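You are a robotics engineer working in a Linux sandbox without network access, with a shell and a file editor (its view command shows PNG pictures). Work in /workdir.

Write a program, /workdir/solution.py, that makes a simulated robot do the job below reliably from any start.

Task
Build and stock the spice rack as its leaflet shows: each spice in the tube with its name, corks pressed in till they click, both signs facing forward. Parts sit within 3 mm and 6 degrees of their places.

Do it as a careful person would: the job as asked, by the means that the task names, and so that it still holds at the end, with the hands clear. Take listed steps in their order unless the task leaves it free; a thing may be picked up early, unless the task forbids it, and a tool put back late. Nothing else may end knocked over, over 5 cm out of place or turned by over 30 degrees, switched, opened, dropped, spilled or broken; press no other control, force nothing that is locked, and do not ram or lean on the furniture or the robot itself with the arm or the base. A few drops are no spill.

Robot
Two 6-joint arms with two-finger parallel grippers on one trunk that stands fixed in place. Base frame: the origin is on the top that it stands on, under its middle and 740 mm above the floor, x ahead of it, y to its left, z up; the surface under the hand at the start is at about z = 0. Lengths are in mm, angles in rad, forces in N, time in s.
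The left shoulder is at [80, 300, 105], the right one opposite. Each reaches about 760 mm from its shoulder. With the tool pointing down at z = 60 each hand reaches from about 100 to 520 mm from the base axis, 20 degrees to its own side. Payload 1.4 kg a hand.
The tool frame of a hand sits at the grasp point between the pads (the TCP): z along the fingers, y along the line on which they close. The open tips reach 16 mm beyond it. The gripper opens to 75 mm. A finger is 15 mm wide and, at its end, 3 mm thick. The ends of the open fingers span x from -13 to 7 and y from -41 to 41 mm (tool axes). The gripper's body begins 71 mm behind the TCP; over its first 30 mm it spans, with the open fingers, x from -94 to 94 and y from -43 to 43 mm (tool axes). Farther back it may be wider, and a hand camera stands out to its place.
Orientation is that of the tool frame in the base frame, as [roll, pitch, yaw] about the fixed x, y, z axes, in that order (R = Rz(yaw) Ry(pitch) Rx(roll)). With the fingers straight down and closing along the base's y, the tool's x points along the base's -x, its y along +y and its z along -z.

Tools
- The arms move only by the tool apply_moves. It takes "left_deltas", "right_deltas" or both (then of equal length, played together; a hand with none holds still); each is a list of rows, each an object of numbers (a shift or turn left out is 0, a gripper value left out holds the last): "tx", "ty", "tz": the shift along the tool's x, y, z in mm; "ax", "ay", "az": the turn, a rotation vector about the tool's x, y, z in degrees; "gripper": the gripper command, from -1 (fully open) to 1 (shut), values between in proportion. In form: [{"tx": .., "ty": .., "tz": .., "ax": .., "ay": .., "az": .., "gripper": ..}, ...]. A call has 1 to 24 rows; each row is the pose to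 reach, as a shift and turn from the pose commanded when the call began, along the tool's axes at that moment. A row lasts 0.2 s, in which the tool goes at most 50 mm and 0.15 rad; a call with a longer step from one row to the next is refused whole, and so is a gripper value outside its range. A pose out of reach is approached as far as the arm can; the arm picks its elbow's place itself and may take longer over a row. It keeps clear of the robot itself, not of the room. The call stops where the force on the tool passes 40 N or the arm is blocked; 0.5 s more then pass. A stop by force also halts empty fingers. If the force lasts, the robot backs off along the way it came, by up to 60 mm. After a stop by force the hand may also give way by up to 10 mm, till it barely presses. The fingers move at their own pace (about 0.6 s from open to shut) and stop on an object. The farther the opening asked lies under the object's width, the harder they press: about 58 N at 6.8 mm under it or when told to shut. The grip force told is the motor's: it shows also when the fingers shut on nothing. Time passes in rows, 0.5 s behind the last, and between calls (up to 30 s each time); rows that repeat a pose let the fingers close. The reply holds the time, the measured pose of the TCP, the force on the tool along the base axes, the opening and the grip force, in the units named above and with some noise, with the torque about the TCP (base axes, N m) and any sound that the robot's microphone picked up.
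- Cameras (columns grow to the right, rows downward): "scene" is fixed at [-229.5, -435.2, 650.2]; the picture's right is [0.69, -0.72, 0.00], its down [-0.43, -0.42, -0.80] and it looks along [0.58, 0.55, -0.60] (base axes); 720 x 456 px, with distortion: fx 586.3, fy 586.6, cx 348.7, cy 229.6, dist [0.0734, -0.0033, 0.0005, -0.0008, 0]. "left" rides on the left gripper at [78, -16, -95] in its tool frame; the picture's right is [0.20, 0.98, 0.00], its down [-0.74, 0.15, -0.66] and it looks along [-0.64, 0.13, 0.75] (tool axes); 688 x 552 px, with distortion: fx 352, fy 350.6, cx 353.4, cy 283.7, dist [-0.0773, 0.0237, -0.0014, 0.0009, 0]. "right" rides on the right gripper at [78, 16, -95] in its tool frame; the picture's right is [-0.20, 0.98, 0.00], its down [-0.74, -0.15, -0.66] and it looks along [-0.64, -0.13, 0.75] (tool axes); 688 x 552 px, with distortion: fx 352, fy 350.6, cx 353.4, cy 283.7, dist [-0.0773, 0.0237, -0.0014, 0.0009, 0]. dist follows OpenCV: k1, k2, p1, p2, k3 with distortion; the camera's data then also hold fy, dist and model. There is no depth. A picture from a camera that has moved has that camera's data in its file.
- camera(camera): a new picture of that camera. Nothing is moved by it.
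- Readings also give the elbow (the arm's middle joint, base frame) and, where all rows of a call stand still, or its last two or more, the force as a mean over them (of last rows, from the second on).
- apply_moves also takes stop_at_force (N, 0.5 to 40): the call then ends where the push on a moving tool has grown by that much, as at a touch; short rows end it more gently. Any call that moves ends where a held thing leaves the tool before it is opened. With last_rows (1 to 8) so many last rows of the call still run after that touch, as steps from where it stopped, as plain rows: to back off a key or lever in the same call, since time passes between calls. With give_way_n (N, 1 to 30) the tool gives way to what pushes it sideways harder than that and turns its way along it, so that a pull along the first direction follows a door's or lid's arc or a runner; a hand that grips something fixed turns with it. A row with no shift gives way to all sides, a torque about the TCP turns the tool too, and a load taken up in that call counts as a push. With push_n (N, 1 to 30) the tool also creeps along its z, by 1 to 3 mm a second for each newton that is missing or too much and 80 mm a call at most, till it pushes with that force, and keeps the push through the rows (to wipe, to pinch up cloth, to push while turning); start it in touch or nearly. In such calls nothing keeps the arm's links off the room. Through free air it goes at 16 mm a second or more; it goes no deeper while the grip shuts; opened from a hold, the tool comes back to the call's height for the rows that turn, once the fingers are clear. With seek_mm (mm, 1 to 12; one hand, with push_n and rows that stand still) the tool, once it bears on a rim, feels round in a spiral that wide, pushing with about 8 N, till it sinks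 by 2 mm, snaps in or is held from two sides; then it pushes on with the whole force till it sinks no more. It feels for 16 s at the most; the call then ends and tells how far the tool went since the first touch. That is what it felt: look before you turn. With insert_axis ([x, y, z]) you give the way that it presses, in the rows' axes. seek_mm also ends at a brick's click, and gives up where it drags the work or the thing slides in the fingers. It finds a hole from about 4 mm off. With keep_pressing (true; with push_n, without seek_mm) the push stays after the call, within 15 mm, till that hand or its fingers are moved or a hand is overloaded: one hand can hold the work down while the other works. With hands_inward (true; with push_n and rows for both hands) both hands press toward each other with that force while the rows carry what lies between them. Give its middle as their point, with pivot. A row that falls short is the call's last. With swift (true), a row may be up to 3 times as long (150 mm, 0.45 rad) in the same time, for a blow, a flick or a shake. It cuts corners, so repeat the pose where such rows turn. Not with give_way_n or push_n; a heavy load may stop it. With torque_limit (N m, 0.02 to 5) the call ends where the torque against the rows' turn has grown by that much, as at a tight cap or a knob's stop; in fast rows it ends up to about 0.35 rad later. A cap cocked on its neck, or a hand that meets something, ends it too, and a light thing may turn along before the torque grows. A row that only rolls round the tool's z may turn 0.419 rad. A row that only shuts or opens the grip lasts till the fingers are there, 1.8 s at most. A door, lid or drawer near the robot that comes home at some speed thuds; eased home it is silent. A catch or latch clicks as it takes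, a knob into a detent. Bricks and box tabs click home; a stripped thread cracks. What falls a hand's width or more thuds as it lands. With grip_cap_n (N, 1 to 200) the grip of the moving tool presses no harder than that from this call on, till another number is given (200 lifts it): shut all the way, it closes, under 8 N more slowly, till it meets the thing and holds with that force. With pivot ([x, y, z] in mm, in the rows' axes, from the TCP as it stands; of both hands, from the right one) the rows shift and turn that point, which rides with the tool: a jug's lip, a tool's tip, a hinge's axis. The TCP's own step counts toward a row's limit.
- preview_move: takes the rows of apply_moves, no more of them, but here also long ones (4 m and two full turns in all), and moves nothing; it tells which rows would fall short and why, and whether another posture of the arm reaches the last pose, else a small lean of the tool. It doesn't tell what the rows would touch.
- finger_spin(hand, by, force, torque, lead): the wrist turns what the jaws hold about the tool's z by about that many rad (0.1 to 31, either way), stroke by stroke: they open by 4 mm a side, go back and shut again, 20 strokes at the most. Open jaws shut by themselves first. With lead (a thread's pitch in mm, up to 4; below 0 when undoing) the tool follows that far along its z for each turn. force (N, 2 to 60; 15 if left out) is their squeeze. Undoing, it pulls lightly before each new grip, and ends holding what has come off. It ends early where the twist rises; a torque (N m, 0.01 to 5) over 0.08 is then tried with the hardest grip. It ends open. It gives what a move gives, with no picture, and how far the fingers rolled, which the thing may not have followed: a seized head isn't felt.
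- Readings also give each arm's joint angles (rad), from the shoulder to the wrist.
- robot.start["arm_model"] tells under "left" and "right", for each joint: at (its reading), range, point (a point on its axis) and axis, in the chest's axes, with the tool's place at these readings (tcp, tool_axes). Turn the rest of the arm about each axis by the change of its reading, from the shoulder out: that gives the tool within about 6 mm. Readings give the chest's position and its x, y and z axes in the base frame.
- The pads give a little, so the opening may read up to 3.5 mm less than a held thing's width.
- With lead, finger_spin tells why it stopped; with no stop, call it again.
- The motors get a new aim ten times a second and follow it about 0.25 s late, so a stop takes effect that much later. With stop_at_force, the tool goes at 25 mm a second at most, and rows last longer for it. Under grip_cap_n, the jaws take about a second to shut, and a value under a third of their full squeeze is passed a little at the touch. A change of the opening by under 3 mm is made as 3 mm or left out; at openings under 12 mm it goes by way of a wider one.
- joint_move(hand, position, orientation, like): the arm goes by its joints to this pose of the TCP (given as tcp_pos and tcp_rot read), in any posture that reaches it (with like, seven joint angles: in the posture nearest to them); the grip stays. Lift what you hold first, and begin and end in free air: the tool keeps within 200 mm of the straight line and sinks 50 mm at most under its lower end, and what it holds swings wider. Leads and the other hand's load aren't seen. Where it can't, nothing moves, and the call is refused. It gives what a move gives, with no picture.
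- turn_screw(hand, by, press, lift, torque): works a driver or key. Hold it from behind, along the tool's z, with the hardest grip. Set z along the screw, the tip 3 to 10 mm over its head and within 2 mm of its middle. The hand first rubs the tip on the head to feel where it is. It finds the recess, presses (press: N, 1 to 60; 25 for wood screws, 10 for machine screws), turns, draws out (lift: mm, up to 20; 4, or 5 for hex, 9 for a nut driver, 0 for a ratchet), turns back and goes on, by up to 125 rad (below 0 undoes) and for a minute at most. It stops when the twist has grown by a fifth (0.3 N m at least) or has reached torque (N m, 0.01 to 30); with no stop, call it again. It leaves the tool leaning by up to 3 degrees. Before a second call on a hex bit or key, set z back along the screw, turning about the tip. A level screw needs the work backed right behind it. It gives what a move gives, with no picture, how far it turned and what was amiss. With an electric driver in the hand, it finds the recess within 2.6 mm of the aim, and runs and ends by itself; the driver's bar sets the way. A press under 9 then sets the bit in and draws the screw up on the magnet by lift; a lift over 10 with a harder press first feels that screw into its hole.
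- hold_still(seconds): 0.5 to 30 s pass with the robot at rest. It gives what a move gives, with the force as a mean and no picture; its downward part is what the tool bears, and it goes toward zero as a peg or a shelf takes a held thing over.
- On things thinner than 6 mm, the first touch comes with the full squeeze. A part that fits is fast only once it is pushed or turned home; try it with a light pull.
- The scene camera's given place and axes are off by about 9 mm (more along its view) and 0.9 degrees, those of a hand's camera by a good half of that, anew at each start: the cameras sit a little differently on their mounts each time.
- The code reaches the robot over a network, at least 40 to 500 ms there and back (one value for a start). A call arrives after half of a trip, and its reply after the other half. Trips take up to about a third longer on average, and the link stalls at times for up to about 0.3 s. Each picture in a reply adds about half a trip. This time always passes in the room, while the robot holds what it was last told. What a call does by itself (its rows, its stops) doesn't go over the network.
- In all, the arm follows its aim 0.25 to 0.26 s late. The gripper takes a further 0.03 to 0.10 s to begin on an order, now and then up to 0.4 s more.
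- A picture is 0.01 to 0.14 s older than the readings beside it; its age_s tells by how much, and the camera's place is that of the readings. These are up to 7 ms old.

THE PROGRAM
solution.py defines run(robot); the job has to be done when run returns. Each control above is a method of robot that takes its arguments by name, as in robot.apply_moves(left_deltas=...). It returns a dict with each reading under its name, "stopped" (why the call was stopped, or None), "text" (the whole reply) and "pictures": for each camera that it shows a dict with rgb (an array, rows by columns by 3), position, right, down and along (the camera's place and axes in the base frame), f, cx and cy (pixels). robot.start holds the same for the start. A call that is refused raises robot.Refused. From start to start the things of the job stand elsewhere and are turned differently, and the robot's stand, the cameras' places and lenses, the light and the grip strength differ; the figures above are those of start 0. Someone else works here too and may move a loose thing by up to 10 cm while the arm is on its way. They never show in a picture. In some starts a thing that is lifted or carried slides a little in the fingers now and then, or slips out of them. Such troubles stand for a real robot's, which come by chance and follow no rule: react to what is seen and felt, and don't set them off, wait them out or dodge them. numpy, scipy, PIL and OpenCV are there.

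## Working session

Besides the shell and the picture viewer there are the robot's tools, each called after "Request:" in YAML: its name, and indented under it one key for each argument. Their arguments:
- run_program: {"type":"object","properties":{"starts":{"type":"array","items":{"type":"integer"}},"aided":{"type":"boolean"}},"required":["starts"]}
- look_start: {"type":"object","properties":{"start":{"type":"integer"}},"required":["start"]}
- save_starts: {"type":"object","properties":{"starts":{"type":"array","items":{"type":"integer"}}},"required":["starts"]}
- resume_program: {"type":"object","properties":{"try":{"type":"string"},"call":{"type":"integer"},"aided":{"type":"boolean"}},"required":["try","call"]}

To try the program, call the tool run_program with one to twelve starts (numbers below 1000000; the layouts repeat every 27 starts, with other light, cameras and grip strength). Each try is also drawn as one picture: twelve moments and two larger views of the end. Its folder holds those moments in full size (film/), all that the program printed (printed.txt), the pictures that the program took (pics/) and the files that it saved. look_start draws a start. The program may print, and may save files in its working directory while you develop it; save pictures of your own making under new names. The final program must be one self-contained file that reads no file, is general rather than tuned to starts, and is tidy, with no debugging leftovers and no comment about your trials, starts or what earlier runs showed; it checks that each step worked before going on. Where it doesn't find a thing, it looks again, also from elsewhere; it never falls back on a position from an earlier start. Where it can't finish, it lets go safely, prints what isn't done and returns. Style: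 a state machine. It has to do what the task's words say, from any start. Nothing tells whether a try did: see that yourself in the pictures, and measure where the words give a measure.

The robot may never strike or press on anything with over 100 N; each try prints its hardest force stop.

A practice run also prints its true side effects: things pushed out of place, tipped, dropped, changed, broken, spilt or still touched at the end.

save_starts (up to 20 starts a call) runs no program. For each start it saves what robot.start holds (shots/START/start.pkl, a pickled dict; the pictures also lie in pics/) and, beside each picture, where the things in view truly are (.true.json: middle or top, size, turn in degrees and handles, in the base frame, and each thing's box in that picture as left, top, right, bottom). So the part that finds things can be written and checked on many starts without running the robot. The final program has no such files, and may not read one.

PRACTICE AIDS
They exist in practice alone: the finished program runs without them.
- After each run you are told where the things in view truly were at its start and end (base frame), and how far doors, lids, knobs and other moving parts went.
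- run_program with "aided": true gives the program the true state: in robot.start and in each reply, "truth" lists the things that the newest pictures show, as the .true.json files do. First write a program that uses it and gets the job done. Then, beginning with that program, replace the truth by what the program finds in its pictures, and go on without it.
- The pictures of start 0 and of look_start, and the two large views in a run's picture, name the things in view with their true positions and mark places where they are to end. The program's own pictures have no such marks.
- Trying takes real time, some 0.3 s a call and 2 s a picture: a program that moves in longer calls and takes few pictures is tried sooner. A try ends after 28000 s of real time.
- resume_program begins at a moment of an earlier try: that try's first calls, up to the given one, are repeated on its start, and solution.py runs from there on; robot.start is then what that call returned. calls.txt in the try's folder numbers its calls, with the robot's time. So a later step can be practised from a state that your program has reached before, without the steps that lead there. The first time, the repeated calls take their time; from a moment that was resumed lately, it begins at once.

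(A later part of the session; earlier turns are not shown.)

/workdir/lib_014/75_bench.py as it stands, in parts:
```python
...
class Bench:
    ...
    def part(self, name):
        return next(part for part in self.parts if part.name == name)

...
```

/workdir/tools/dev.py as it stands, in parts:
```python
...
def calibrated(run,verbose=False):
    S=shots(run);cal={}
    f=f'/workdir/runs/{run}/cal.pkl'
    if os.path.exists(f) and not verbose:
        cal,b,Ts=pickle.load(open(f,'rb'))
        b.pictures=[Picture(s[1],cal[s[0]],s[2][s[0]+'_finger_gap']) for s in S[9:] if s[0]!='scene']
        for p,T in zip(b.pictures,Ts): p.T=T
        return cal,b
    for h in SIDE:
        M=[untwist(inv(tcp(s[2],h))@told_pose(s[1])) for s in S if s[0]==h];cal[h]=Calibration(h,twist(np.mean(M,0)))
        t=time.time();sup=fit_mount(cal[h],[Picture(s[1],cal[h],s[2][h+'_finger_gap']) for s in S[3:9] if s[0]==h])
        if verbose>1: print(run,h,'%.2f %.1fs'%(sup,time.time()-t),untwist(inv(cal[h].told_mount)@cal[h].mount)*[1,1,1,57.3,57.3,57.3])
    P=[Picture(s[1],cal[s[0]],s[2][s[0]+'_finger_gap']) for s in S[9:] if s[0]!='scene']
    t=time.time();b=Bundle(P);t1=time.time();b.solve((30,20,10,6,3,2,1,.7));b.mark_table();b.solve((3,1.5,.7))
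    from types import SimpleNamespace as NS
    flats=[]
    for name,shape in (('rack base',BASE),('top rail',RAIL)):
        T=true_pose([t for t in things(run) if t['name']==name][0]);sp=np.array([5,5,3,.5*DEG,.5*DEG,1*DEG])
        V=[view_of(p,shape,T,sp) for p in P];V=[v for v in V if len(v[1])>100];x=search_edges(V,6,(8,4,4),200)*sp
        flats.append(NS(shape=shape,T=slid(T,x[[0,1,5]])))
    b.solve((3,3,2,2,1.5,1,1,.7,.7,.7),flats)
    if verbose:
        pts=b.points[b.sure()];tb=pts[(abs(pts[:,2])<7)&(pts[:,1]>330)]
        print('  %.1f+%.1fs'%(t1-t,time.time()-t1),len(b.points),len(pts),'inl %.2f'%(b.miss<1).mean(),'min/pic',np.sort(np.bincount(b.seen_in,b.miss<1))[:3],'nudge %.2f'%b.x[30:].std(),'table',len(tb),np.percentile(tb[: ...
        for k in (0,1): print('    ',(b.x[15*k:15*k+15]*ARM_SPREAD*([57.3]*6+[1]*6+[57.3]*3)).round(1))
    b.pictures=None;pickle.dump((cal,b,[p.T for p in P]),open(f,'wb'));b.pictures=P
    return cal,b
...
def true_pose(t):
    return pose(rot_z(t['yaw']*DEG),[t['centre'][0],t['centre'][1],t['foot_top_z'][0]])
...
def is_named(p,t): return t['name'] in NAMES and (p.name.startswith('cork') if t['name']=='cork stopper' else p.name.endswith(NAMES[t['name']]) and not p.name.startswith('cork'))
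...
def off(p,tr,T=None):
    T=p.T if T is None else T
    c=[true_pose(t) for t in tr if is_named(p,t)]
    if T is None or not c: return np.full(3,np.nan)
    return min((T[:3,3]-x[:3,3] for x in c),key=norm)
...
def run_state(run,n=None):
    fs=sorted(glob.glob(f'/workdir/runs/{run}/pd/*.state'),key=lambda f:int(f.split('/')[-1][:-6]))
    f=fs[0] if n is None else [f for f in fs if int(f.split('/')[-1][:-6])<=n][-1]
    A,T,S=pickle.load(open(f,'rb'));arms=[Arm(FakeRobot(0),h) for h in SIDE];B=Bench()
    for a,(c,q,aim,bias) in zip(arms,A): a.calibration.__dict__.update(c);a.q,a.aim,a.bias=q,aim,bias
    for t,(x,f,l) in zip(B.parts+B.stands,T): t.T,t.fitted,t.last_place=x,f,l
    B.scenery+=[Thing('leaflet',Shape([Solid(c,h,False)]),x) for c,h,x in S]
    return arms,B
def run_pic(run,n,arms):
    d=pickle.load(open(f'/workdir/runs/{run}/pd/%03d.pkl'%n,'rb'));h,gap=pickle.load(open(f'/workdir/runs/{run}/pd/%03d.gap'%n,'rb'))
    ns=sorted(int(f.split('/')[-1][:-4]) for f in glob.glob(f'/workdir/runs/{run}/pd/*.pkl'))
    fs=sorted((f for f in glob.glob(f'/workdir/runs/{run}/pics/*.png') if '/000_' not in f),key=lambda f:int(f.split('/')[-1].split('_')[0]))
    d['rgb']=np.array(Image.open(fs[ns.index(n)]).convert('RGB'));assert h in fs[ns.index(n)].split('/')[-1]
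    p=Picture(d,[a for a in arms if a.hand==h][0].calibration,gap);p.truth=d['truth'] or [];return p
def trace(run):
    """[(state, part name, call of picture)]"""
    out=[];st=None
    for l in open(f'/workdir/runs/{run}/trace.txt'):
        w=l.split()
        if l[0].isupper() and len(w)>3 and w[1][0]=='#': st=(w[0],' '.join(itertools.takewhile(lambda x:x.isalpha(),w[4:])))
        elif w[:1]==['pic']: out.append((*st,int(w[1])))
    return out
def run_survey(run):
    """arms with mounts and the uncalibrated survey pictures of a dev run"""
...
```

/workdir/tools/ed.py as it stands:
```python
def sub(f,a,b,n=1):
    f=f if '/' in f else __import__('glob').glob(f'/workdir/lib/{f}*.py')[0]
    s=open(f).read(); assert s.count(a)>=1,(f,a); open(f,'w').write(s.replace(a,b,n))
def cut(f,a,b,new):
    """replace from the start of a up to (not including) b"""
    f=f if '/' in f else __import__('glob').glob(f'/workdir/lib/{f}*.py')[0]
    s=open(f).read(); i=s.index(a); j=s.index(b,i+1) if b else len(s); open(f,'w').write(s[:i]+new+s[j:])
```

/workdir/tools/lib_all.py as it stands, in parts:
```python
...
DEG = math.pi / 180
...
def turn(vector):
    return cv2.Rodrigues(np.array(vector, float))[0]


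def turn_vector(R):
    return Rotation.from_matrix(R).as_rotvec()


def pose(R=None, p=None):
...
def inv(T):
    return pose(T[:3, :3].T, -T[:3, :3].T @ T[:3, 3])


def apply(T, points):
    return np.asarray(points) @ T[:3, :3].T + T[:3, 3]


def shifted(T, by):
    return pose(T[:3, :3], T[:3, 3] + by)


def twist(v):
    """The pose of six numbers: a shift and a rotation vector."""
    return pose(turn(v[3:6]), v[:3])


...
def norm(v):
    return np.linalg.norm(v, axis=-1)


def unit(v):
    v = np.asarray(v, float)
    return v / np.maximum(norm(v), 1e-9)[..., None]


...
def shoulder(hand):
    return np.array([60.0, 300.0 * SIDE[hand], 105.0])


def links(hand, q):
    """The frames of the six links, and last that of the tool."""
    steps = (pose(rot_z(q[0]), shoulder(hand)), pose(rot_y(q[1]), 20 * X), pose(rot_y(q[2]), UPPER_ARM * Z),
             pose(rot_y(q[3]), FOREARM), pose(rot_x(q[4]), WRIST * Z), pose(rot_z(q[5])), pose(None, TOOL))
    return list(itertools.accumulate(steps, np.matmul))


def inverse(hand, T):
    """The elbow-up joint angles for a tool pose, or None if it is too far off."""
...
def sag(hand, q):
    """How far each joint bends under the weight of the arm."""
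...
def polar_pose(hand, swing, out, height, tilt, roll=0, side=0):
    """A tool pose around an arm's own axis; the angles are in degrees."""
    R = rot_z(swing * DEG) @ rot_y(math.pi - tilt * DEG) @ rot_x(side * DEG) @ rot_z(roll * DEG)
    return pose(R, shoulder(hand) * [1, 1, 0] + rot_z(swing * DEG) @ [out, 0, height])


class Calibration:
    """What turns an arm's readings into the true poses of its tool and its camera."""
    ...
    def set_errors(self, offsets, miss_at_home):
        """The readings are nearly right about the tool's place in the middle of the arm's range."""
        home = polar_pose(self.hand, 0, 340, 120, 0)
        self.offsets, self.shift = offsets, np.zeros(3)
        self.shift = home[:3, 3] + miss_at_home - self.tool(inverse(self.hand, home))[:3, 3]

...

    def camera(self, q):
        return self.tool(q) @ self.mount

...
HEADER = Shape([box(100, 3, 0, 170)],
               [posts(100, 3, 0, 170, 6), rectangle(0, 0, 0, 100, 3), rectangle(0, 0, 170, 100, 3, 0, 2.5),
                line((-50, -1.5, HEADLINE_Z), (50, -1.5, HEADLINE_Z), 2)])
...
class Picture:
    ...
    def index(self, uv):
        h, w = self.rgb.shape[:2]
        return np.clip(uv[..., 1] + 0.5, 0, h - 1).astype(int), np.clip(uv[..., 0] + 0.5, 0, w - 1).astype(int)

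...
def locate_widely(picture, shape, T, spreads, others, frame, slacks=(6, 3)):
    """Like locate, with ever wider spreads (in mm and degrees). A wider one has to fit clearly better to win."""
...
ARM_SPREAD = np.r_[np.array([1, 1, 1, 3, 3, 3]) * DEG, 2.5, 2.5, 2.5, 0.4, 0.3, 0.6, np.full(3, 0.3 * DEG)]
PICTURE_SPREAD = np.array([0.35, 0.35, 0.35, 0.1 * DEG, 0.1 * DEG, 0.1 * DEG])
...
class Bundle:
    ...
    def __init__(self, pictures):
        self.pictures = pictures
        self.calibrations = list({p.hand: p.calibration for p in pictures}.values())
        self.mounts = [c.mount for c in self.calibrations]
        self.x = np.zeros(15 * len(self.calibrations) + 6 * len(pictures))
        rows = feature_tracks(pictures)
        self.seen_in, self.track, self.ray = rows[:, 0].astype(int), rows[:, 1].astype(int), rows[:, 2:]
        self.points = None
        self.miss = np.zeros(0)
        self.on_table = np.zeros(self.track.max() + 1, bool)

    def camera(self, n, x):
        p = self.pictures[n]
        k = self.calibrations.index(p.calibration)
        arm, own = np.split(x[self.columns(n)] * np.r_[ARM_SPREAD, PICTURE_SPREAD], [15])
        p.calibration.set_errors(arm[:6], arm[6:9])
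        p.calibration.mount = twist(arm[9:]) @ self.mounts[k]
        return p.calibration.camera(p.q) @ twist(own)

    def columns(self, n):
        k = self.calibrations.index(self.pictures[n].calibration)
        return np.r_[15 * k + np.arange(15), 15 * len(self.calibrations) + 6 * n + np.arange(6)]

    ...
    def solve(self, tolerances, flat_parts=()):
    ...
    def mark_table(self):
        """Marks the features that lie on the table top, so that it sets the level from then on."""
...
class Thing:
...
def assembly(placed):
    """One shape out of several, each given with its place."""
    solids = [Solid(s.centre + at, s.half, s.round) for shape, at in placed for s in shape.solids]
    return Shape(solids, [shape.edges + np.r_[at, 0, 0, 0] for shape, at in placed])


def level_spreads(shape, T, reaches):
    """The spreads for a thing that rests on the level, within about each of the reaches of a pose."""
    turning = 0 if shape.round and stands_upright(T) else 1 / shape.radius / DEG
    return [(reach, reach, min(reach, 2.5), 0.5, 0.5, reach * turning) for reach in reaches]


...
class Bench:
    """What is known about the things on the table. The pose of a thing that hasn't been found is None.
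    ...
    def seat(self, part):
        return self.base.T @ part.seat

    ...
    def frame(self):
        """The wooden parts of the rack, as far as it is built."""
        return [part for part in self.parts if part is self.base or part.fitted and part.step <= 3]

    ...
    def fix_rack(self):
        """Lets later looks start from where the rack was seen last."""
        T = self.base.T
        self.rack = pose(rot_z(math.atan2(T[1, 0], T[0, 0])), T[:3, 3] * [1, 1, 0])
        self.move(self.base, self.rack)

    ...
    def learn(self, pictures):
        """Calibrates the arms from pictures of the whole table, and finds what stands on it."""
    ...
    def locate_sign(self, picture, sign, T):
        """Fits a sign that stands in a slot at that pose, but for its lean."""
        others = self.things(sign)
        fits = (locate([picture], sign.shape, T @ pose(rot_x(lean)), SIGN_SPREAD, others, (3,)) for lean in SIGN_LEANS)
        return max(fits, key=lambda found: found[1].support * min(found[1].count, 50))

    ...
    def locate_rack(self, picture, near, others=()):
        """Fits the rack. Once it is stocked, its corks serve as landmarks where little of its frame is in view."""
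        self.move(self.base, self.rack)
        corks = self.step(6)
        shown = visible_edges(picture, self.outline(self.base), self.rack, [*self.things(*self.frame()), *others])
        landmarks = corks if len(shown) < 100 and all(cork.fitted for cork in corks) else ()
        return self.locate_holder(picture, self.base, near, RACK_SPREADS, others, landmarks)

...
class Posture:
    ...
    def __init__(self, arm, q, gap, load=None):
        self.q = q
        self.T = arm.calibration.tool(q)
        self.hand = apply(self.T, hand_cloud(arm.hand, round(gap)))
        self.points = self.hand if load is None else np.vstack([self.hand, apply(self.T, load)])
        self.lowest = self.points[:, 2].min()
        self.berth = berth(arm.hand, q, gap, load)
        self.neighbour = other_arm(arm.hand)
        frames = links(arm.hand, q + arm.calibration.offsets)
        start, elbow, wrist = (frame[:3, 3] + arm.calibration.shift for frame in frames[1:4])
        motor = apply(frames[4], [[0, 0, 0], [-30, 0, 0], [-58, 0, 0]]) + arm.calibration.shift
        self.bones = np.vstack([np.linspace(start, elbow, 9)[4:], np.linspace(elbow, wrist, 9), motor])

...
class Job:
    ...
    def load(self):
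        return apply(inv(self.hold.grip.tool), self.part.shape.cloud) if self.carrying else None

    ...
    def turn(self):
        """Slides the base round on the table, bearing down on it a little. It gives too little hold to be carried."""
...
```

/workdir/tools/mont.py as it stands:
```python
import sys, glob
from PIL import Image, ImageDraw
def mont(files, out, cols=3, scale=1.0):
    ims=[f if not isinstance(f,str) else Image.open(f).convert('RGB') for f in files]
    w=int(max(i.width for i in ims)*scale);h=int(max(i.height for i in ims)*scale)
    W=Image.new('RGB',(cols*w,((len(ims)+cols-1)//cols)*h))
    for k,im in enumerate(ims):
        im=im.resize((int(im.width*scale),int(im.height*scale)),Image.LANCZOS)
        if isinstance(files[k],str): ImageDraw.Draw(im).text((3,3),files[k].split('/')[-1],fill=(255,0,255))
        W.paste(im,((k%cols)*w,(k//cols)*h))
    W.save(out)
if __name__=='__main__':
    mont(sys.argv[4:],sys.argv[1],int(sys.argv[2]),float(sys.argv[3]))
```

```bash
cd /workdir && cat > /tmp/t5.py <<'E'
from dev import *
import lib_all as LA
run=sys.argv[1]
def tool(self,q):
    F=links(self.hand,q+self.offsets+sag(self.hand,q))[-1]
    s=pose(None,shoulder(self.hand))
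    return shifted(s@pose(turn(np.r_[getattr(self,'lean',np.zeros(2)),0]))@inv(s)@F,self.shift)
Calibration.tool=tool
for lean in (1e-4,1.0):
    SP=np.r_[ARM_SPREAD,lean*DEG,lean*DEG]
    class B2(Bundle):
        def __init__(s,P):
            super().__init__(P);s.x=np.zeros(17*2+6*len(P))
        def camera(self,n,x):
            p=self.pictures[n];k=self.calibrations.index(p.calibration)
            arm,own=np.split(x[self.columns(n)]*np.r_[SP,PICTURE_SPREAD],[17])
            p.calibration.lean=arm[15:17];p.calibration.set_errors(arm[:6],arm[6:9]);p.calibration.mount=twist(arm[9:15])@self.mounts[k]
            return p.calibration.camera(p.q)@twist(own)
        def columns(self,n):
            k=self.calibrations.index(self.pictures[n].calibration)
            return np.r_[17*k+np.arange(17),34+6*n+np.arange(6)]
    arms,P,tr=run_survey(run)
    b=B2(P);b.solve((30,20,10,6,3,2,1,.7));b.mark_table();b.solve((3,1.5,.7,.7,.7))
    print(run,lean,'inl %.3f'%(b.miss<1).mean(),'table',b.on_table.sum(),'nudge %.2f'%np.sqrt((b.x[34:]**2).mean()),*[(b.x[17*k:17*k+17]*SP*np.r_[[57.3]*6,[1]*6,[57.3]*5]).round(1)[[0,1,2,3,4,5,6,7,8,15,16]] for k in (0,1)])
E
cat tools/par; ls runs | grep 039; tools/par /tmp/t5.py 039_start100 039_start103 039_start153 039_start219 039_start228 039_start94 039_start112 039_start216
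```

```text
#!/bin/bash
# par script args... : splits args over two processes
s=$1; shift; A=(); B=(); i=0
for a in "$@"; do if ((i++%2)); then B+=($a); else A+=($a); fi; done
/workdir/tools/build.sh
export OMP_NUM_THREADS=1 OPENBLAS_NUM_THREADS=1 PYTHONDONTWRITEBYTECODE=1 PYTHONPATH=$PYTHONPATH:/workdir/tools
python $s ${A[@]} > /tmp/a.txt 2>&1 & python $s ${B[@]} > /tmp/b.txt 2>&1; wait; sort -s -n -k1,1 /tmp/a.txt /tmp/b.txt
039_start100
039_start103
039_start112
039_start147
039_start153
039_start208
039_start216
039_start219
039_start228
039_start94
039_start100 0.0001 inl 0.881 table 277 nudge 0.82 [ 0.6  0.3 -0.5  1.6  1.5  2.3  0.1  0.7 -1.1  0.  -0. ] [-0.4 -0.1 -0.8 -1.6 -1.   3.1 -0.1 -0.7 -0.7 -0.   0. ]
039_start100 1.0 inl 0.889 table 279 nudge 0.71 [ 0.5  0.5 -0.6  1.6  1.4  2.3  0.1  0.9  0.   0.1 -0.9] [-0.4 -0.1 -0.9 -1.6 -1.   3.1 -0.1 -0.9  0.6 -0.1 -0.4]
039_start103 0.0001 inl 0.865 table 235 nudge 0.87 [ 0.5  0.5 -0.2  0.4  0.7 -0.   0.2  0.6 -0.7  0.  -0. ] [-0.2  0.2 -0.5  1.   0.4 -2.1 -0.2 -0.6 -0.1  0.  -0. ]
039_start103 1.0 inl 0.872 table 237 nudge 0.75 [ 0.4  0.6 -0.4  0.5  0.6 -0.   0.1  0.7  0.7  0.  -1.2] [-0.2  0.5 -0.7  1.2  0.4 -2.1 -0.1 -0.7  0.4  0.1 -1.2]
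```

```bash
cd /workdir && python - <<'E'
s=open('/tmp/t5.py').read()
s=s.replace("run=sys.argv[1]\n","").replace("for lean in (1e-4,1.0):","for run,lean in itertools.product(sys.argv[1:],(1.5,)):")
open('/tmp/t5.py','w').write(s)
E
ls -d runs/033_* | xargs -n1 basename | tr '\n' ' '; time tools/par /tmp/t5.py 039_start153 039_start219 039_start228 039_start94 039_start112 039_start216 039_start147 039_start208 $(ls -d runs/033_* | xargs -n1 basename)
```

```text
033_start191 033_start193 033_start194 033_start196 033_start197 033_start199 033_start208 033_start209 033_start211 033_start213 033_start215 033_start191 1.5 inl 0.888 table 179 nudge 0.68 [ 1.2  0.4  0.1  0.1  3.3 -2.2  0.9  0.1  1.   0.1 -1.1] [ 0.2 -0.1 -0.5  1.7  1.2 -4.2 -0.9 -0.1  2.1 -0.  -0.8]
033_start194 1.5 inl 0.883 table 0 nudge 0.63 [ 0.7  0.4  0.5 -1.3  2.3 -0.1  0.1  0.4 -0.1  0.2 -0.3] [-0.4  0.1 -0.6  0.1 -1.2 -2.6 -0.1 -0.4  0.1  0.1  0.3]
033_start197 1.5 inl 0.876 table 217 nudge 0.64 [ 0.2  0.5 -0.1  1.   0.3 -3.5 -0.3  0.2  0.2  0.1 -1. ] [-0.8  0.5 -0.5  1.6 -2.   0.6  0.3 -0.2 -0.4 -0.1 -1.1]
033_start208 1.5 inl 0.867 table 228 nudge 0.78 [ 0.6  0.6 -0.6  1.6  1.4  2.4  0.1  0.8  0.4  0.1 -1. ] [-0.4 -0.1 -0.7 -1.7 -1.   3.2 -0.1 -0.8 -0.1 -0.1 -0.4]
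033_start211 1.5 inl 0.879 table 236 nudge 0.66 [ 0.2  0.7 -0.3  0.3  0.6 -0.2  0.   0.9  0.3  0.  -1.2] [-0.2  0.3 -0.1  0.8  0.4 -2.  -0.  -0.9  0.2  0.1 -1.2]
033_start215 1.5 inl 0.917 table 319 nudge 0.69 [ 0.4  0.4 -0.2 -0.4  1.3  1.4  0.3  0.5  0.3  0.1 -1.2] [ 0.   0.2 -1.1  1.7  0.4 -1.  -0.3 -0.5  0.3  0.1 -0.7]
033_start193 1.5 inl 0.900 table 331 nudge 0.87 [ 0.2  0.1 -0.5  1.4  0.7 -2.6  0.   1.3  0.2  0.1 -0.7] [-0.1  0.1 -1.6 -0.4 -0.3 -3.3 -0.  -1.3  2.   0.  -0.7]
033_start196 1.5 inl 0.886 table 245 nudge 0.67 [-0.2  0.5 -0.3  1.7 -0.9 -0.4 -0.   0.8  0.1 -0.2 -1.1] [ 0.1  0.1 -0.9  2.9  0.8  2.2  0.  -0.8  0.5  0.1 -0.8]
033_start199 1.5 inl 0.821 table 109 nudge 0.63 [ 0.2  0.6 -0.8  1.   0.6 -4.6 -0.   0.5  0.   0.1 -1.1] [-0.3  0.6 -0.8  1.8 -0.1  2.   0.  -0.5 -0.4  0.1 -1.1]
033_start209 1.5 inl 0.864 table 77 nudge 0.73 [ 0.1  0.8  0.1 -0.5  0.1 -5.5 -0.5  0.5 -1.3  0.3 -1.5] [-0.9  0.  -0.8  2.3 -4.   1.   0.5 -0.5 -3.5  0.2 -0.9]
033_start213 1.5 inl 0.897 table 284 nudge 0.78 [ 0.3 -0.2 -0.7  2.5  1.6  1.5  0.4  0.4  2.   0.1 -0.6] [ 0.3  0.3 -1.1  2.2  2.2  1.6 -0.4 -0.4  0.2  0.2 -0.9]
039_start153 1.5 inl 0.861 table 0 nudge 0.57 [ 0.3  1.1 -0.3  0.9  0.7  2.3  0.4  2.  -0.1  0.1 -0.3] [ 0.4  0.4 -0.8  2.6  1.3 -0.6 -0.4 -2.   0.1  0.2  0.3]
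039_start228 1.5 inl 0.863 table 196 nudge 0.71 [ 0.2  0.1 -0.  -0.2 -0.3 -2.4 -0.3 -0.5  0.2  0.1 -0.8] [-0.7 -0.1 -1.  -0.9 -1.9  2.1  0.3  0.5  0.7  0.  -0.7]
039_start112 1.5 inl 0.904 table 363 nudge 0.74 [ 0.2  0.1 -0.7  1.7  0.7 -2.3  0.   1.   0.7  0.1 -0.7] [-0.2  0.2 -0.9 -1.1 -0.2 -3.1 -0.  -1.  -0.1  0.1 -0.8]
039_start147 1.5 inl 0.881 table 206 nudge 0.71 [ 0.1  0.1 -0.3 -0.  -0.3 -2.4 -0.5  0.1  0.4 -0.  -0.7] [-0.8 -0.1 -0.7 -1.2 -2.   2.1  0.5 -0.1  0.9  0.  -0.5]
039_start219 1.5 inl 0.860 table 0 nudge 0.89 [-0.6  0.3 -0.2 -4.1 -3.8  1.4 -0.2  1.2  0.2 -0.4 -0.6] [ 0.3 -0.7 -0.5  5.5  0.7  1.4  0.2 -1.2 -0.2 -0.3  0.6]
039_start94 1.5 inl 0.881 table 228 nudge 0.85 [ 0.7  0.3 -0.3  2.   2.6  0.7  0.5  0.9  1.7  0.2 -1. ] [ 0.1 -0.3 -1.  -1.5  1.6 -2.1 -0.5 -0.9  0.8  0.1 -0.1]
039_start216 1.5 inl 0.898 table 315 nudge 0.68 [ 0.   0.5  0.2 -1.6 -0.3 -0.6  0.3  0.9 -0.1 -0.  -1.2] [ 0.4 -0.2 -1.   3.5  1.7 -2.8 -0.3 -1.   0.6 -0.1 -0.5]
039_start208 1.5 inl 0.865 table 227 nudge 0.74 [ 0.6  0.5 -0.5  1.6  1.4  2.3  0.1  0.5  0.   0.1 -1. ] [-0.4 -0.2 -0.3 -2.  -1.1  3.2 -0.1 -0.5 -0.8 -0.1 -0.4]
real	1m28.716s
user	2m40.685s
sys	0m8.076s
```

```bash
cd /workdir && grep -n "\.shift\b\|set_errors\|ARM_SPREAD\| 15 \*\|(15)\|\[15\]" lib/*.py; cat tools/ed.py; sed -n 1,95p lib/10_geometry.py; cat tools/learn.py
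```

```text
lib/10_geometry.py:202:        self.shift = np.zeros(3)
lib/10_geometry.py:204:    def set_errors(self, offsets, miss_at_home):
lib/10_geometry.py:207:        self.offsets, self.shift = offsets, np.zeros(3)
lib/10_geometry.py:208:        self.shift = home[:3, 3] + miss_at_home - self.tool(inverse(self.hand, home))[:3, 3]
lib/10_geometry.py:211:        return shifted(links(self.hand, q + self.offsets + sag(self.hand, q))[-1], self.shift)
lib/10_geometry.py:218:        q = inverse(self.hand, shifted(T, -self.shift))
lib/50_calibrate.py:7:ARM_SPREAD = np.r_[np.array([1, 1, 1, 3, 3, 3]) * DEG, 2.5, 2.5, 2.5, 0.4, 0.3, 0.6, np.full(3, 0.3 * DEG)]
lib/50_calibrate.py:81:        arm, own = np.split(x[self.columns(n)] * np.r_[ARM_SPREAD, PICTURE_SPREAD], [15])
lib/50_calibrate.py:82:        p.calibration.set_errors(arm[:6], arm[6:9])
lib/50_calibrate.py:88:        return np.r_[15 * k + np.arange(15), 15 * len(self.calibrations) + 6 * n + np.arange(6)]
lib/75_bench.py:8:TABLE_POINTS = grid(*(np.arange(a + 15, b, 25) for a, b in zip(TABLE_LOW, TABLE_HIGH)), [15])
lib/80_plan.py:58:        start, elbow, wrist = (frame[:3, 3] + arm.calibration.shift for frame in frames[1:4])
lib/80_plan.py:59:        motor = apply(frames[4], [[0, 0, 0], [-30, 0, 0], [-58, 0, 0]]) + arm.calibration.shift
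def sub(f,a,b,n=1):
    f=f if '/' in f else __import__('glob').glob(f'/workdir/lib/{f}*.py')[0]
    s=open(f).read(); assert s.count(a)>=1,(f,a); open(f,'w').write(s.replace(a,b,n))
def cut(f,a,b,new):
    """replace from the start of a up to (not including) b"""
    f=f if '/' in f else __import__('glob').glob(f'/workdir/lib/{f}*.py')[0]
    s=open(f).read(); i=s.index(a); j=s.index(b,i+1) if b else len(s); open(f,'w').write(s[:i]+new+s[j:])
"""Builds and stocks the spice rack, following the steps of its leaflet.

The arms first calibrate themselves from their own pictures. The parts are then found by colour and
by fitting their edges, and a state machine takes each of them through planning, picking, carrying,
fitting and checking. Lengths are in mm and angles in rad; a pose is a 4 x 4 matrix.
"""

import contextlib
import copy
import functools
import heapq
import itertools
import math
from collections import Counter
from dataclasses import dataclass, replace
from enum import Enum, auto

import cv2
import numpy as np
from scipy import ndimage
from scipy.spatial import ConvexHull, cKDTree
from scipy.spatial.transform import Rotation

# ---------------------------------------------------------------------------------------------
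# Geometry
# ---------------------------------------------------------------------------------------------

DEG = math.pi / 180
X, Y, Z = np.eye(3)
ORIGIN = np.zeros(3)


def rot_x(a):
    c, s = math.cos(a), math.sin(a)
    return np.array([[1, 0, 0], [0, c, -s], [0, s, c]])


def rot_y(a):
    c, s = math.cos(a), math.sin(a)
    return np.array([[c, 0, s], [0, 1, 0], [-s, 0, c]])


def rot_z(a):
    c, s = math.cos(a), math.sin(a)
    return np.array([[c, -s, 0], [s, c, 0], [0, 0, 1]])


def turn(vector):
    return cv2.Rodrigues(np.array(vector, float))[0]


def turn_vector(R):
    return Rotation.from_matrix(R).as_rotvec()


def pose(R=None, p=None):
    T = np.eye(4)
    if R is not None:
        T[:3, :3] = R
    if p is not None:
        T[:3, 3] = p
    return T


def inv(T):
    return pose(T[:3, :3].T, -T[:3, :3].T @ T[:3, 3])


def apply(T, points):
    return np.asarray(points) @ T[:3, :3].T + T[:3, 3]


def shifted(T, by):
    return pose(T[:3, :3], T[:3, 3] + by)


def twist(v):
    """The pose of six numbers: a shift and a rotation vector."""
    return pose(turn(v[3:6]), v[:3])


def untwist(T):
    return np.r_[T[:3, 3], turn_vector(T[:3, :3])]


def slid(T, v):
    """A pose moved in its own x and y, and turned about its z."""
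    return T @ pose(rot_z(v[2]), (v[0], v[1], 0))


def between(A, B, share):
    R = A[:3, :3] @ turn(share * turn_vector(A[:3, :3].T @ B[:3, :3]))
    return pose(R, A[:3, 3] + share * (B[:3, 3] - A[:3, 3]))


from dev import *
import resource
for s in sys.argv[1:]:
    arms,P,tr=run_survey(s) if '_' in s else raw_survey(int(s))
    t0=time.time();B=Bench();sup={}
    def assign(parts,ss,B=B):
        Bench.assign(B,parts,ss)
        for x in ss:
            for p in parts:
                if p.T is x.T: sup[p.name]=x.support
    B.assign=assign
    B.learn(P);o=''
    for p in B.parts:
        e=off(p,tr);n=''.join(w[0] for w in p.name.split() if w not in('of','the')) if ' ' in p.name else p.name[:3]
        if p.T is None: o+=' %s:NONE'%n
        elif not norm(e)<4 or sup.get(p.name,1)<.55: o+=' %s:%s/%.2f'%(n,e.round(),sup.get(p.name,1))
    print(s,'%.0fs'%(time.time()-t0),'mem%d'%(resource.getrusage(0).ru_maxrss/1024),'fwd' if B.faces_forward() else 'REV','%.1f'%np.nanmedian([norm(off(p,tr)) for p in B.parts]),o,flush=True)
```

```bash
cd /workdir && cat > /tmp/e1.py <<'E'
from ed import *
sub('10','        self.shift = np.zeros(3)\n','        self.footing = np.eye(4)\n')
cut('10','    def set_errors(self','    def camera(self, q)','''    def set_errors(self, offsets, lean, miss_at_home):
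        """The whole arm leans a little. The readings are nearly right about the tool's place in the middle of its range."""
        home = polar_pose(self.hand, 0, 340, 120, 0)
        self.offsets, self.footing = offsets, pose(turn(np.r_[lean, 0]))
        self.footing[:3, 3] = home[:3, 3] + miss_at_home - self.tool(inverse(self.hand, home))[:3, 3]

    def tool(self, q):
        return self.footing @ links(self.hand, q + self.offsets + sag(self.hand, q))[-1]

''')
sub('10','inverse(self.hand, shifted(T, -self.shift))','inverse(self.hand, inv(self.footing) @ T)')
sub('50','ARM_SPREAD = np.r_[np.array([1, 1, 1, 3, 3, 3]) * DEG, 2.5, 2.5, 2.5, 0.4, 0.3, 0.6, np.full(3, 0.3 * DEG)]',
 'ARM_SPREAD = np.r_[np.array([1, 1, 1, 3, 3, 3, 0.2, 0.4]) * DEG, 2.5, 2.5, 2.5, 0.4, 0.3, 0.6, np.full(3, 0.3 * DEG)]\nARM_LEAN = np.array([0, -0.9]) * DEG')
sub('50','np.zeros(15 * len(self.calibrations)','np.zeros(len(ARM_SPREAD) * len(self.calibrations)')
sub('50','PICTURE_SPREAD], [15])','PICTURE_SPREAD], [len(ARM_SPREAD)])')
sub('50','set_errors(arm[:6], arm[6:9])','set_errors(arm[:6], ARM_LEAN + arm[6:8], arm[8:11])')
sub('50','twist(arm[9:])','twist(arm[11:])')
sub('50','''        k = self.calibrations.index(self.pictures[n].calibration)
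        return np.r_[15 * k + np.arange(15), 15 * len(self.calibrations) + 6 * n + np.arange(6)]''','''        k, size = self.calibrations.index(self.pictures[n].calibration), len(ARM_SPREAD)
        return np.r_[size * k + np.arange(size), size * len(self.calibrations) + 6 * n + np.arange(6)]''')
sub('80','''        frames = links(arm.hand, q + arm.calibration.offsets)
        start, elbow, wrist = (frame[:3, 3] + arm.calibration.shift for frame in frames[1:4])
        motor = apply(frames[4], [[0, 0, 0], [-30, 0, 0], [-58, 0, 0]]) + arm.calibration.shift
''','''        frames = arm.calibration.footing @ links(arm.hand, q + arm.calibration.offsets)
        start, elbow, wrist = frames[1:4, :3, 3]
        motor = apply(frames[4], [[0, 0, 0], [-30, 0, 0], [-58, 0, 0]])
''')
E
PYTHONPATH=tools python /tmp/e1.py
cat > tools/caleval.py <<'E'
from dev import *
import lib_all as LA
g=np.arange(-2,2.01,0.04);GX,GY=np.meshgrid(g,g)
def zero(rows,grip,cal):
    bad=np.zeros_like(GX)
    for T,q,t in rows:
        if t is None: continue
        z=np.degrees((cal.tool(q)@inv(grip))[:2,2]);d=np.hypot(GX+z[0],GY+z[1]);bad+=np.maximum(np.abs(d-t['tilt'])-0.5,0)**2
    w=np.exp(-(bad-bad.min())/(2*0.07**2));return np.array([(w*GX).sum(),(w*GY).sum()])/w.sum()
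VAR={'none':((0,0),(1e-4,1e-4)),'zero':((0,0),(.3,1.2)),'mean':((0,-.9),(.2,.4))}
for run in sys.argv[1:]:
  for v,(m,sd) in VAR.items():
    LA.ARM_LEAN[:]=np.array(m)*DEG;LA.ARM_SPREAD[6:8]=np.array(sd)*DEG
    arms,P,tr=run_survey(run);B=Bench();B.learn(P)
    out=dict(lean=[np.degrees(turn_vector(a.calibration.footing[:3,:3]))[:2] for a in arms],surv=[(p.name,off(p,tr)) for p in B.parts],spot=[],tilt=[])
    for st,name,n in trace(run):
        if st not in('REACH','GRASP') or 'sign' in name: continue
        p=run_pic(run,n,arms);part=[x for x in B.parts if x.name==name][0]
        c=[t for t in p.truth if is_named(part,t) and t['tilt']<3]
        if not c: continue
        T=min((true_pose(t) for t in c),key=lambda T:norm(T[:3,3]-p.calibration.tool(p.q)[:3,3]))
        F,fit=locate_widely(p,part.shape,T,level_spreads(part.shape,T,(2.5,5)),(),pose(None,apply(T,part.shape.middle)))
        if fit.support>.5: out['spot'].append((name,p.hand,np.degrees(p.q[0]),apply(F,part.shape.middle)-apply(T,part.shape.middle),np.degrees(F[:2,2]),fit.support))
    if os.path.exists(f'/workdir/runs/{run}/tilt.pkl'):
        for o in pickle.load(open(f'/workdir/runs/{run}/tilt.pkl','rb')):
            if o['tag']=='drop': continue
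            T=o['rows'][0][0];a=unit(-T[:3,0]*[1,1,0])[:2];M=np.array([a,[-a[1],a[0]]])
            out['tilt'].append((o['name'],o['tag'],M@zero(o['rows'],o['grips'][0],arms[0].calibration)))
    pickle.dump(out,open(f'/workdir/view/ce_{run}_{v}.pkl','wb'));print(run,v,*out['lean'],flush=True)
E
time tools/par tools/caleval.py $(ls -d runs/039_* | xargs -n1 basename)
```

```text
Still running in the background as job /tmp/bash_jobs.1000/cef2ab39fd3e (pid 18896).
```

```bash
cd /workdir && cat > tools/calsum.py <<'E'
import pickle,glob,sys,numpy as np
np.set_printoptions(precision=2,suppress=True,linewidth=200)
for v in sys.argv[1:]:
    O=[pickle.load(open(f,'rb')) for f in sorted(glob.glob(f'/workdir/view/ce_*_{v}.pkl'))]
    S=np.array([e for o in O for n,e in o['surv']]);ok=np.linalg.norm(S,axis=1)<10
    print(v,len(O),'survey found %.3f'%ok.mean(),'mean',S[ok].mean(0),'sd',S[ok].std(0))
    sp=[s for o in O for s in o['spot']];E=np.array([s[3] for s in sp]);j=np.array([s[2] for s in sp]);K=np.array([s[4] for s in sp])
    for lo,hi in((-200,-45),(-45,-15),(-15,15),(15,45),(45,200)):
        m=(j>lo)&(j<=hi);print('   j1',lo,hi,m.sum(),'mean',E[m].mean(0),'sd',E[m].std(0),'sup %.3f'%np.mean([s[5] for s,k in zip(sp,m) if k]))
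    for tag in('pick','place'):
        T=np.array([t[2] for o in O for t in o['tilt'] if t[1]==tag]);print('  ',tag,T.mean(0),T.std(0))
    D=np.array([b[2]-a[2] for o in O for a,b in zip(o['tilt'][::2],o['tilt'][1::2])]);print('   diff',D.mean(0),D.std(0))
E
cat /tmp/a.txt /tmp/b.txt; python tools/calsum.py none zero mean
```

```text
039_start100 none [ 0. -0.] [-0. -0.]
039_start100 zero [-0.01 -1.02] [-0.14 -0.47]
039_start100 mean [-0.01 -1.02] [-0.13 -0.49]
039_start112 none [ 0. -0.] [-0. -0.]
039_start112 zero [ 0.03 -0.81] [ 0.05 -0.9 ]
039_start112 mean [ 0.03 -0.82] [ 0.04 -0.9 ]
039_start153 none [-0. -0.] [0. 0.]
039_start153 zero [-0.11 -1.33] [ 0.   -0.75]
039_start153 mean [-0.05 -1.68] [ 0.03 -1.02]
039_start216 none [-0. -0.] [-0. -0.]
039_start216 zero [-0.08 -1.29] [-0.16 -0.66]
039_start216 mean [-0.07 -1.29] [-0.13 -0.67]
039_start103 none [ 0. -0.] [-0. -0.]
039_start103 zero [-0.07 -1.35] [ 0.   -1.24]
039_start103 mean [-0.07 -1.33] [-0.   -1.22]
039_start147 none [ 0. -0.] [-0. -0.]
039_start147 zero [-0.07 -0.71] [-0.09 -0.47]
039_start147 mean [-0.06 -0.74] [-0.06 -0.52]
039_start208 none [ 0. -0.] [-0. -0.]
039_start208 zero [ 0.01 -1.12] [-0.1  -0.52]
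039_start208 mean [ 0.02 -1.12] [-0.08 -0.54]
039_start219 none [-0. -0.] [0. 0.]
039_start219 zero [-0.37 -0.84] [-0.26  0.28]
039_start219 mean [-0.39 -1.11] [-0.26 -0.07]
none 8 survey found 0.975 mean [0.38 0.36 0.27] sd [0.85 1.06 0.99]
   j1 -200 -45 54 mean [0.55 0.29 1.97] sd [1.02 0.89 1.17] sup 0.745
   j1 -45 -15 38 mean [0.33 0.88 0.71] sd [0.92 1.16 1.56] sup 0.731
   j1 -15 15 59 mean [-0.21  1.53  0.82] sd [1.   0.73 1.23] sup 0.693
   j1 15 45 43 mean [-0.12  0.58  0.93] sd [2.28 2.17 1.22] sup 0.710
   j1 45 200 33 mean [-0.89  2.25  3.81] sd [1.73 1.09 2.87] sup 0.704
   pick [-0.04  0.11] [0.09 0.48]
   place [ 0.01 -0.33] [0.38 0.42]
   diff [ 0.05 -0.45] [0.34 0.3 ]
zero 8 survey found 0.975 mean [0.96 0.19 0.03] sd [0.65 0.69 0.69]
   j1 -200 -45 54 mean [2.01 0.53 0.57] sd [1.26 1.08 0.81] sup 0.750
   j1 -45 -15 38 mean [1.59 0.88 0.9 ] sd [0.73 1.06 1.49] sup 0.729
   j1 -15 15 60 mean [0.98 1.29 1.23] sd [0.92 0.85 1.4 ] sup 0.690
   j1 15 45 45 mean [1.11 0.39 0.49] sd [1.89 1.82 0.73] sup 0.712
   j1 45 200 33 mean [0.12 1.69 1.98] sd [1.34 1.34 1.45] sup 0.747
   pick [ 0.61 -0.01] [0.29 0.11]
   place [0.64 0.04] [0.35 0.11]
   diff [0.03 0.05] [0.1  0.12]
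mean 8 survey found 0.975 mean [ 1.05  0.1  -0.12] sd [0.58 0.63 0.71]
   j1 -200 -45 54 mean [1.94 0.53 0.63] sd [1.   1.06 0.78] sup 0.747
   j1 -45 -15 38 mean [1.65 0.86 0.87] sd [0.71 1.05 1.68] sup 0.722
   j1 -15 15 59 mean [0.98 1.28 1.13] sd [0.88 0.83 1.48] sup 0.694
   j1 15 45 45 mean [1.18 0.4  0.36] sd [1.74 1.42 0.87] sup 0.706
   j1 45 200 33 mean [0.29 1.35 1.14] sd [1.21 1.37 1.76] sup 0.746
   pick [ 0.67 -0.05] [0.26 0.1 ]
   place [0.72 0.04] [0.27 0.11]
   diff [0.05 0.09] [0.08 0.09]
```

```bash
cd /workdir && cat > /tmp/t6.py <<'E'
from dev import *
import lib_all as LA
VAR={'none':((0,0),(1e-4,1e-4)),'mean':((0,-.9),(.2,.4))}
for run in sys.argv[1:]:
  for v,(m,sd) in VAR.items():
    LA.ARM_LEAN[:]=np.array(m)*DEG;LA.ARM_SPREAD[6:8]=np.array(sd)*DEG
    arms,P,tr=run_survey(run);B=Bench();B.learn(P)
    pickle.dump([a.calibration.__dict__ for a in arms],open(f'/workdir/view/cal_{run}_{v}.pkl','wb'))
    shape=assembly([(p.shape,p.seat[:3,3]) for p in B.parts[:4]]);K=[];S=[]
    for st,name,n in trace(run):
        if st not in('AIM','CHECK') or 'tube' not in name: continue
        p=run_pic(run,n,arms);c=[t for t in p.truth if t['name']=='rack base']
        if not c: continue
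        T=true_pose(c[0]);F,fit=locate_widely(p,shape,T,[(2.5,2.5,2,2,2,1)],(),T)
        a=unit((T[:3,3]-p.T[:3,3])*[1,1,0])[:2];M=np.array([a,[-a[1],a[0]]])
        K.append(np.r_[M@np.degrees(F[:2,2]),M@(F-T)[:2,3],F[2,3]-T[2,3],fit.support])
    c=arms[0].calibration
    print(run,v,np.mean(K,0),np.std(K,0)[:2],'off',np.degrees(c.offsets)[1:4],'mount',np.degrees(turn_vector((c.mount@inv(c.told_mount))[:3,:3])),flush=True)
E
sleep 200; cat /tmp/bash_jobs.1000/cef2ab39fd3e/rc; time tools/par /tmp/t6.py 039_start100 039_start103 039_start153 039_start219 039_start216 039_start147
```

```text
0
039_start100 none [0.03 0.2  0.32 1.54 0.15 0.73] [0.25 0.08] off [ 0.3  -0.52  1.53] mount [-0.34 -0.54  0.06]
039_start100 mean [-0.28 -0.2   1.62  2.34  0.32  0.72] [0.29 0.22] off [ 0.47 -0.56  1.67] mount [-0.27 -0.46 -0.03]
039_start153 none [ 0.84 -0.12 -1.36  3.4  -0.25  0.77] [0.16 0.13] off [ 0.9  -0.15  0.65] mount [0.03 0.05 0.08]
039_start153 mean [-0.43  0.27  1.68  2.07 -0.46  0.77] [0.14 0.19] off [ 1.01 -0.32  0.95] mount [0.05 0.09 0.13]
039_start216 none [ 0.19 -0.01  0.21  0.23  0.1   0.74] [0.18 0.46] off [ 0.02  0.7  -2.03] mount [-0.06 -0.36  0.65]
039_start216 mean [-0.17 -0.23  1.86  0.66  0.87  0.7 ] [0.29 0.27] off [ 0.46  0.54 -1.85] mount [ 0.02 -0.24  0.55]
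039_start103 none [ 0.1  -0.3   0.08  0.2   0.55  0.71] [0.19 0.41] off [ 0.41 -0.15  0.14] mount [-0.14 -0.32 -0.05]
039_start103 mean [-0.48 -0.35  1.81  0.21  1.05  0.71] [0.33 0.24] off [ 0.59 -0.32  0.48] mount [-0.03 -0.21 -0.1 ]
039_start219 none [-0.43 -0.38 -1.59  0.61 -0.02  0.78] [0.21 0.14] off [ 0.13 -0.   -4.38] mount [-0.15 -0.14  0.16]
039_start219 mean [-0.91  0.22 -0.05 -0.39  0.4   0.78] [0.24 0.16] off [ 0.33 -0.07 -4.2 ] mount [-0.04 -0.03  0.17]
039_start147 none [-0.14  0.09  0.11  0.15  0.29  0.75] [0.28 0.12] off [-0.01 -0.27 -0.08] mount [-0.58 -0.27 -0.03]
039_start147 mean [-0.48 -0.01  0.98  0.37  0.52  0.75] [0.29 0.23] off [ 0.1  -0.31  0.05] mount [-0.55 -0.23 -0.07]
real	4m39.878s
user	9m0.032s
sys	0m11.367s
```

```bash
cd /workdir && python tools/calsum.py none mean; python - <<'E'
import pickle,glob,numpy as np
np.set_printoptions(precision=2,suppress=True,linewidth=200)
for f in sorted(glob.glob('/workdir/view/ce_*_mean.pkl')):
    o=pickle.load(open(f,'rb'));print(f[22:-9],*o['lean'],np.array([t[2][1] for t in o['tilt']]))
E
cat tools/fitk.py | head -70; cat tools/hdr.py
```

```text
none 10 survey found 0.967 mean [0.36 0.33 0.31] sd [0.84 1.07 0.96]
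   j1 -200 -45 75 mean [0.6  0.19 2.02] sd [1.02 0.91 1.16] sup 0.731
   j1 -45 -15 45 mean [0.43 0.87 0.88] sd [0.96 1.14 1.7 ] sup 0.725
   j1 -15 15 75 mean [-0.06  1.46  0.88] sd [1.02 0.78 1.35] sup 0.688
   j1 15 45 46 mean [0.13 0.54 0.96] sd [2.4  2.12 1.19] sup 0.710
   j1 45 200 39 mean [-0.61  2.21  3.75] sd [1.75 1.14 2.65] sup 0.712
   pick [-0.02  0.06] [0.1  0.45]
   place [ 0.07 -0.39] [0.37 0.4 ]
   diff [ 0.09 -0.45] [0.32 0.29]
mean 10 survey found 0.967 mean [ 1.05  0.11 -0.09] sd [0.59 0.75 0.71]
   j1 -200 -45 75 mean [1.88 0.42 0.67] sd [1.07 1.09 0.89] sup 0.737
   j1 -45 -15 45 mean [1.86 0.95 1.2 ] sd [1.05 1.22 1.92] sup 0.721
   j1 -15 15 74 mean [1.04 1.25 1.16] sd [0.9  0.88 1.61] sup 0.690
   j1 15 45 48 mean [1.42 0.4  0.4 ] sd [1.95 1.4  0.87] sup 0.706
   j1 45 200 39 mean [0.49 1.5  1.29] sd [1.25 1.57 1.69] sup 0.748
   pick [ 0.69 -0.05] [0.24 0.09]
   place [0.74 0.03] [0.25 0.1 ]
   diff [0.05 0.09] [0.08 0.09]
tart100 [-0.01 -1.02] [-0.13 -0.49] [-0.05 -0.04 -0.06 -0.03 -0.1  -0.09]
tart103 [-0.07 -1.33] [-0.   -1.22] [-0.1  -0.09 -0.1   0.03 -0.08  0.02]
tart112 [ 0.03 -0.82] [ 0.04 -0.9 ] [0.06 0.1  0.08 0.18 0.04 0.34]
tart147 [-0.06 -0.74] [-0.06 -0.52] [-0.22  0.02 -0.08 -0.06 -0.09 -0.05]
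tart153 [-0.05 -1.68] [ 0.03 -1.02] [-0.17 -0.05  0.04  0.03 -0.02  0.02]
tart208 [ 0.02 -1.12] [-0.08 -0.54] [-0.05  0.06  0.07  0.04 -0.04  0.12]
tart216 [-0.07 -1.29] [-0.13 -0.67] [0.04 0.21 0.14 0.21 0.02 0.04]
tart219 [-0.39 -1.11] [-0.26 -0.07] [-0.11 -0.07 -0.13 -0.08 -0.27  0.08]
tart228 [-0.04 -0.78] [-0.05 -0.69] [-0.09 -0.06  0.09  0.05 -0.08  0.05]
tart94 [ 0.06 -1.08] [ 0.06 -0.22] [-0.09 -0.01 -0.11  0.06 -0.11 -0.  ]
from sfm import *
AX=[2,1,1,1,0,2]
def grav(hand,a):
    L=links(hand,a)
    ms=[(1,1.47,[0,0,132]),(2,0.98,[-55,0,121]),(3,0.47,[0,0,55]),(4,0.40,[20,0,5]),(5,0.75,[5,0,85])]
    tau=np.zeros(6)
    for j in range(6):
        for k,m,c in ms:
            if k>=j:
                p=L[k][:3,:3]@c+L[k][:3,3];tau[j]+=np.cross(p-L[j][:3,3],[0,0,-9.81e-3*m])@L[j][:3,AX[j]]
    return tau
def v2T(v): return pose(Rotation.from_rotvec(v[3:]).as_matrix(),v[:3])
def T2v(T): return np.r_[T[:3,3],Rotation.from_matrix(T[:3,:3]).as_rotvec()]
if __name__=='__main__':
  for run in sys.argv[1:]:
    Ts,X,T0,A,ci,pi,uv,e,RR=pickle.load(open(f'runs/{run}/sfm.pkl','rb'))
    M=[np.linalg.inv(forward('left',a))@t for a,t in zip(A,T0)];Mv=np.array([T2v(np.linalg.inv(M[0])@m) for m in M]);M=M[0]@v2T(Mv.mean(0))
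    tau=np.array([grav('left',a) for a in A]);dA=np.sign(np.diff(A,axis=0,prepend=A[:1]))
    print(run,'mount',M[:3,3],Mv.std(0),'tau',tau.mean(0),tau.std(0))
    for name,feat in [('none',[]),('off',[np.ones_like(A)]),('off+grav',[np.ones_like(A),tau]),('off+grav+dir',[np.ones_like(A),tau,dA]),('off+grav+sgn+dir',[np.ones_like(A),tau,np.tanh(tau/0.03),dA]),('off+grav+sgn+dir+lin',[np.ones_like(A),tau,np.tanh(tau/0.03),dA,A-A.mean(0)])]:
        def f(x):
            G=v2T(x[:6]);s=1+x[6];Mm=M@v2T(x[7:13]);d=sum([ft*x[13+6*k:19+6*k] for k,ft in enumerate(feat)],np.zeros_like(A))
            out=[]
            for a,t in zip(A+d,Ts):
                t=t.copy();t[:3,3]*=s;v=T2v(np.linalg.inv(forward('left',a)@Mm)@G@t);out.append(v*[1,1,1,200,200,200])
            return np.r_[np.ravel(out),x[13:]*2]
        r=least_squares(f,np.zeros(13+6*len(feat)),loss='soft_l1',x_scale='jac');res=r.fun[:360].reshape(-1,6)
        print(' ',name,'rms mm',res[:,:3].std(0),'deg',np.degrees(res[:,3:].std(0)/200),'mount',r.x[7:10],np.degrees(r.x[10:13]))
        if len(feat)>=2: print(np.degrees(r.x[13:]).reshape(-1,6))
import pickle,glob,sys,re,os
import numpy as np
for run in sorted(sum((glob.glob(f'runs/{a}_start*') for a in sys.argv[1:]),[])):
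    if not os.path.exists(run+'/trace.txt'): continue
    L=open(run+'/trace.txt').read().split('\n')
    out=[];pic=None;on=False
    for l in L:
        m=re.match(r'   pic (\d+)',l)
        if m: pic=int(m[1])
        if l.startswith('BALANCE'): on=True
        m=re.match(r'   lean (bal|jud) (\S+)',l)
        if on and m: last=(m[1],float(m[2]),pic)
        if on and (m and m[1]=='bal' or 'judge:header' in l):
            tr=pickle.load(open(f'{run}/pd/{pic:03d}.pkl','rb'))['truth'] or []
            b=[t for t in tr if t['name']=='rack base'];h=[t for t in tr if t['name']=='header sign']
            s='?'
            if b and h:
                y=np.radians(b[0]['yaw']);d=np.array(h[0]['centre'])-b[0]['centre']
                s='%.1f/%d'%(35-abs(-np.sin(y)*d[0]+np.cos(y)*d[1]),h[0]['tilt'])
            out.append('%s%.1f[%s]'%(last[0][0],last[1],s))
    print(run[5:],' '.join(out))
```

```bash
cd /workdir && python - <<'E'
s=open('tools/dev.py').read()
s=s.replace("a.calibration.__dict__.update(c);a.q","a.calibration.__dict__.update(c|({'footing':pose(None,c['shift'])} if 'shift' in c else {}));a.q")
open('tools/dev.py','w').write(s)
E
cat > /tmp/t7.py <<'E'
from dev import *
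import lib_all as LA
for run in sys.argv[1:]:
    pics=[(st,n) for st,name,n in trace(run) if name=='header sign' and st in('AIM','BALANCE','CHECK')]
    k=[i for i,(s,n) in enumerate(pics) if s=='BALANCE']
    if not k: continue
    pics=pics[k[0]:]
    old,B0=run_state(run,pics[0][1])
    new,P,tr=run_survey(run);B=Bench();B.learn(P)
    pickle.dump([a.calibration.__dict__ for a in new],open(f'/workdir/view/cal_{run}_mean.pkl','wb'))
    out=[]
    for st,n in pics:
        row=[]
        for arms,tilt in((old,.3),(new,.3),(new,.15)):
            LA.RACK_SPREADS=((2.5,2.5,1.5,tilt,tilt,.4),(7,7,2,tilt,tilt,2))
            _,B=run_state(run,n);p=run_pic(run,n,arms);part=B.parts[-1];part.T=None
            b=[t for t in p.truth if t['name']=='rack base'];h=[t for t in p.truth if t['name']=='header sign']
            if not b or not h: break
            B.fix_rack();seat=B.seat(part)
            B.locate_rack(p,seat[:3,3],[Thing('h',HEADER,seat)]);B.fix_rack();B.locate_rack(p,seat[:3,3],[Thing('h',HEADER,seat)]);seat=B.seat(part)
            T,fit=B.locate_sign(p,part,seat)
            row+=[apply(inv(seat)@T,HEADER.middle)[1],fit.support,(inv(seat)@p.calibration.tool(p.q))[1,3]]
        else:
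            y=np.radians(b[0]['yaw']);d=np.array(h[0]['centre'])-b[0]['centre']
            out.append([st=='BALANCE',abs(-np.sin(y)*d[0]+np.cos(y)*d[1])-35,h[0]['tilt'],*row]);print(run,np.array(out[-1]),flush=True)
    pickle.dump(out,open(f'/workdir/view/hl_{run}.pkl','wb'))
E
time tools/par /tmp/t7.py $(ls -d runs/030_* runs/031_* | xargs -n1 basename)
```

```text
Still running in the background as job /tmp/bash_jobs.1000/09a5f80bd45d (pid 19007).
```

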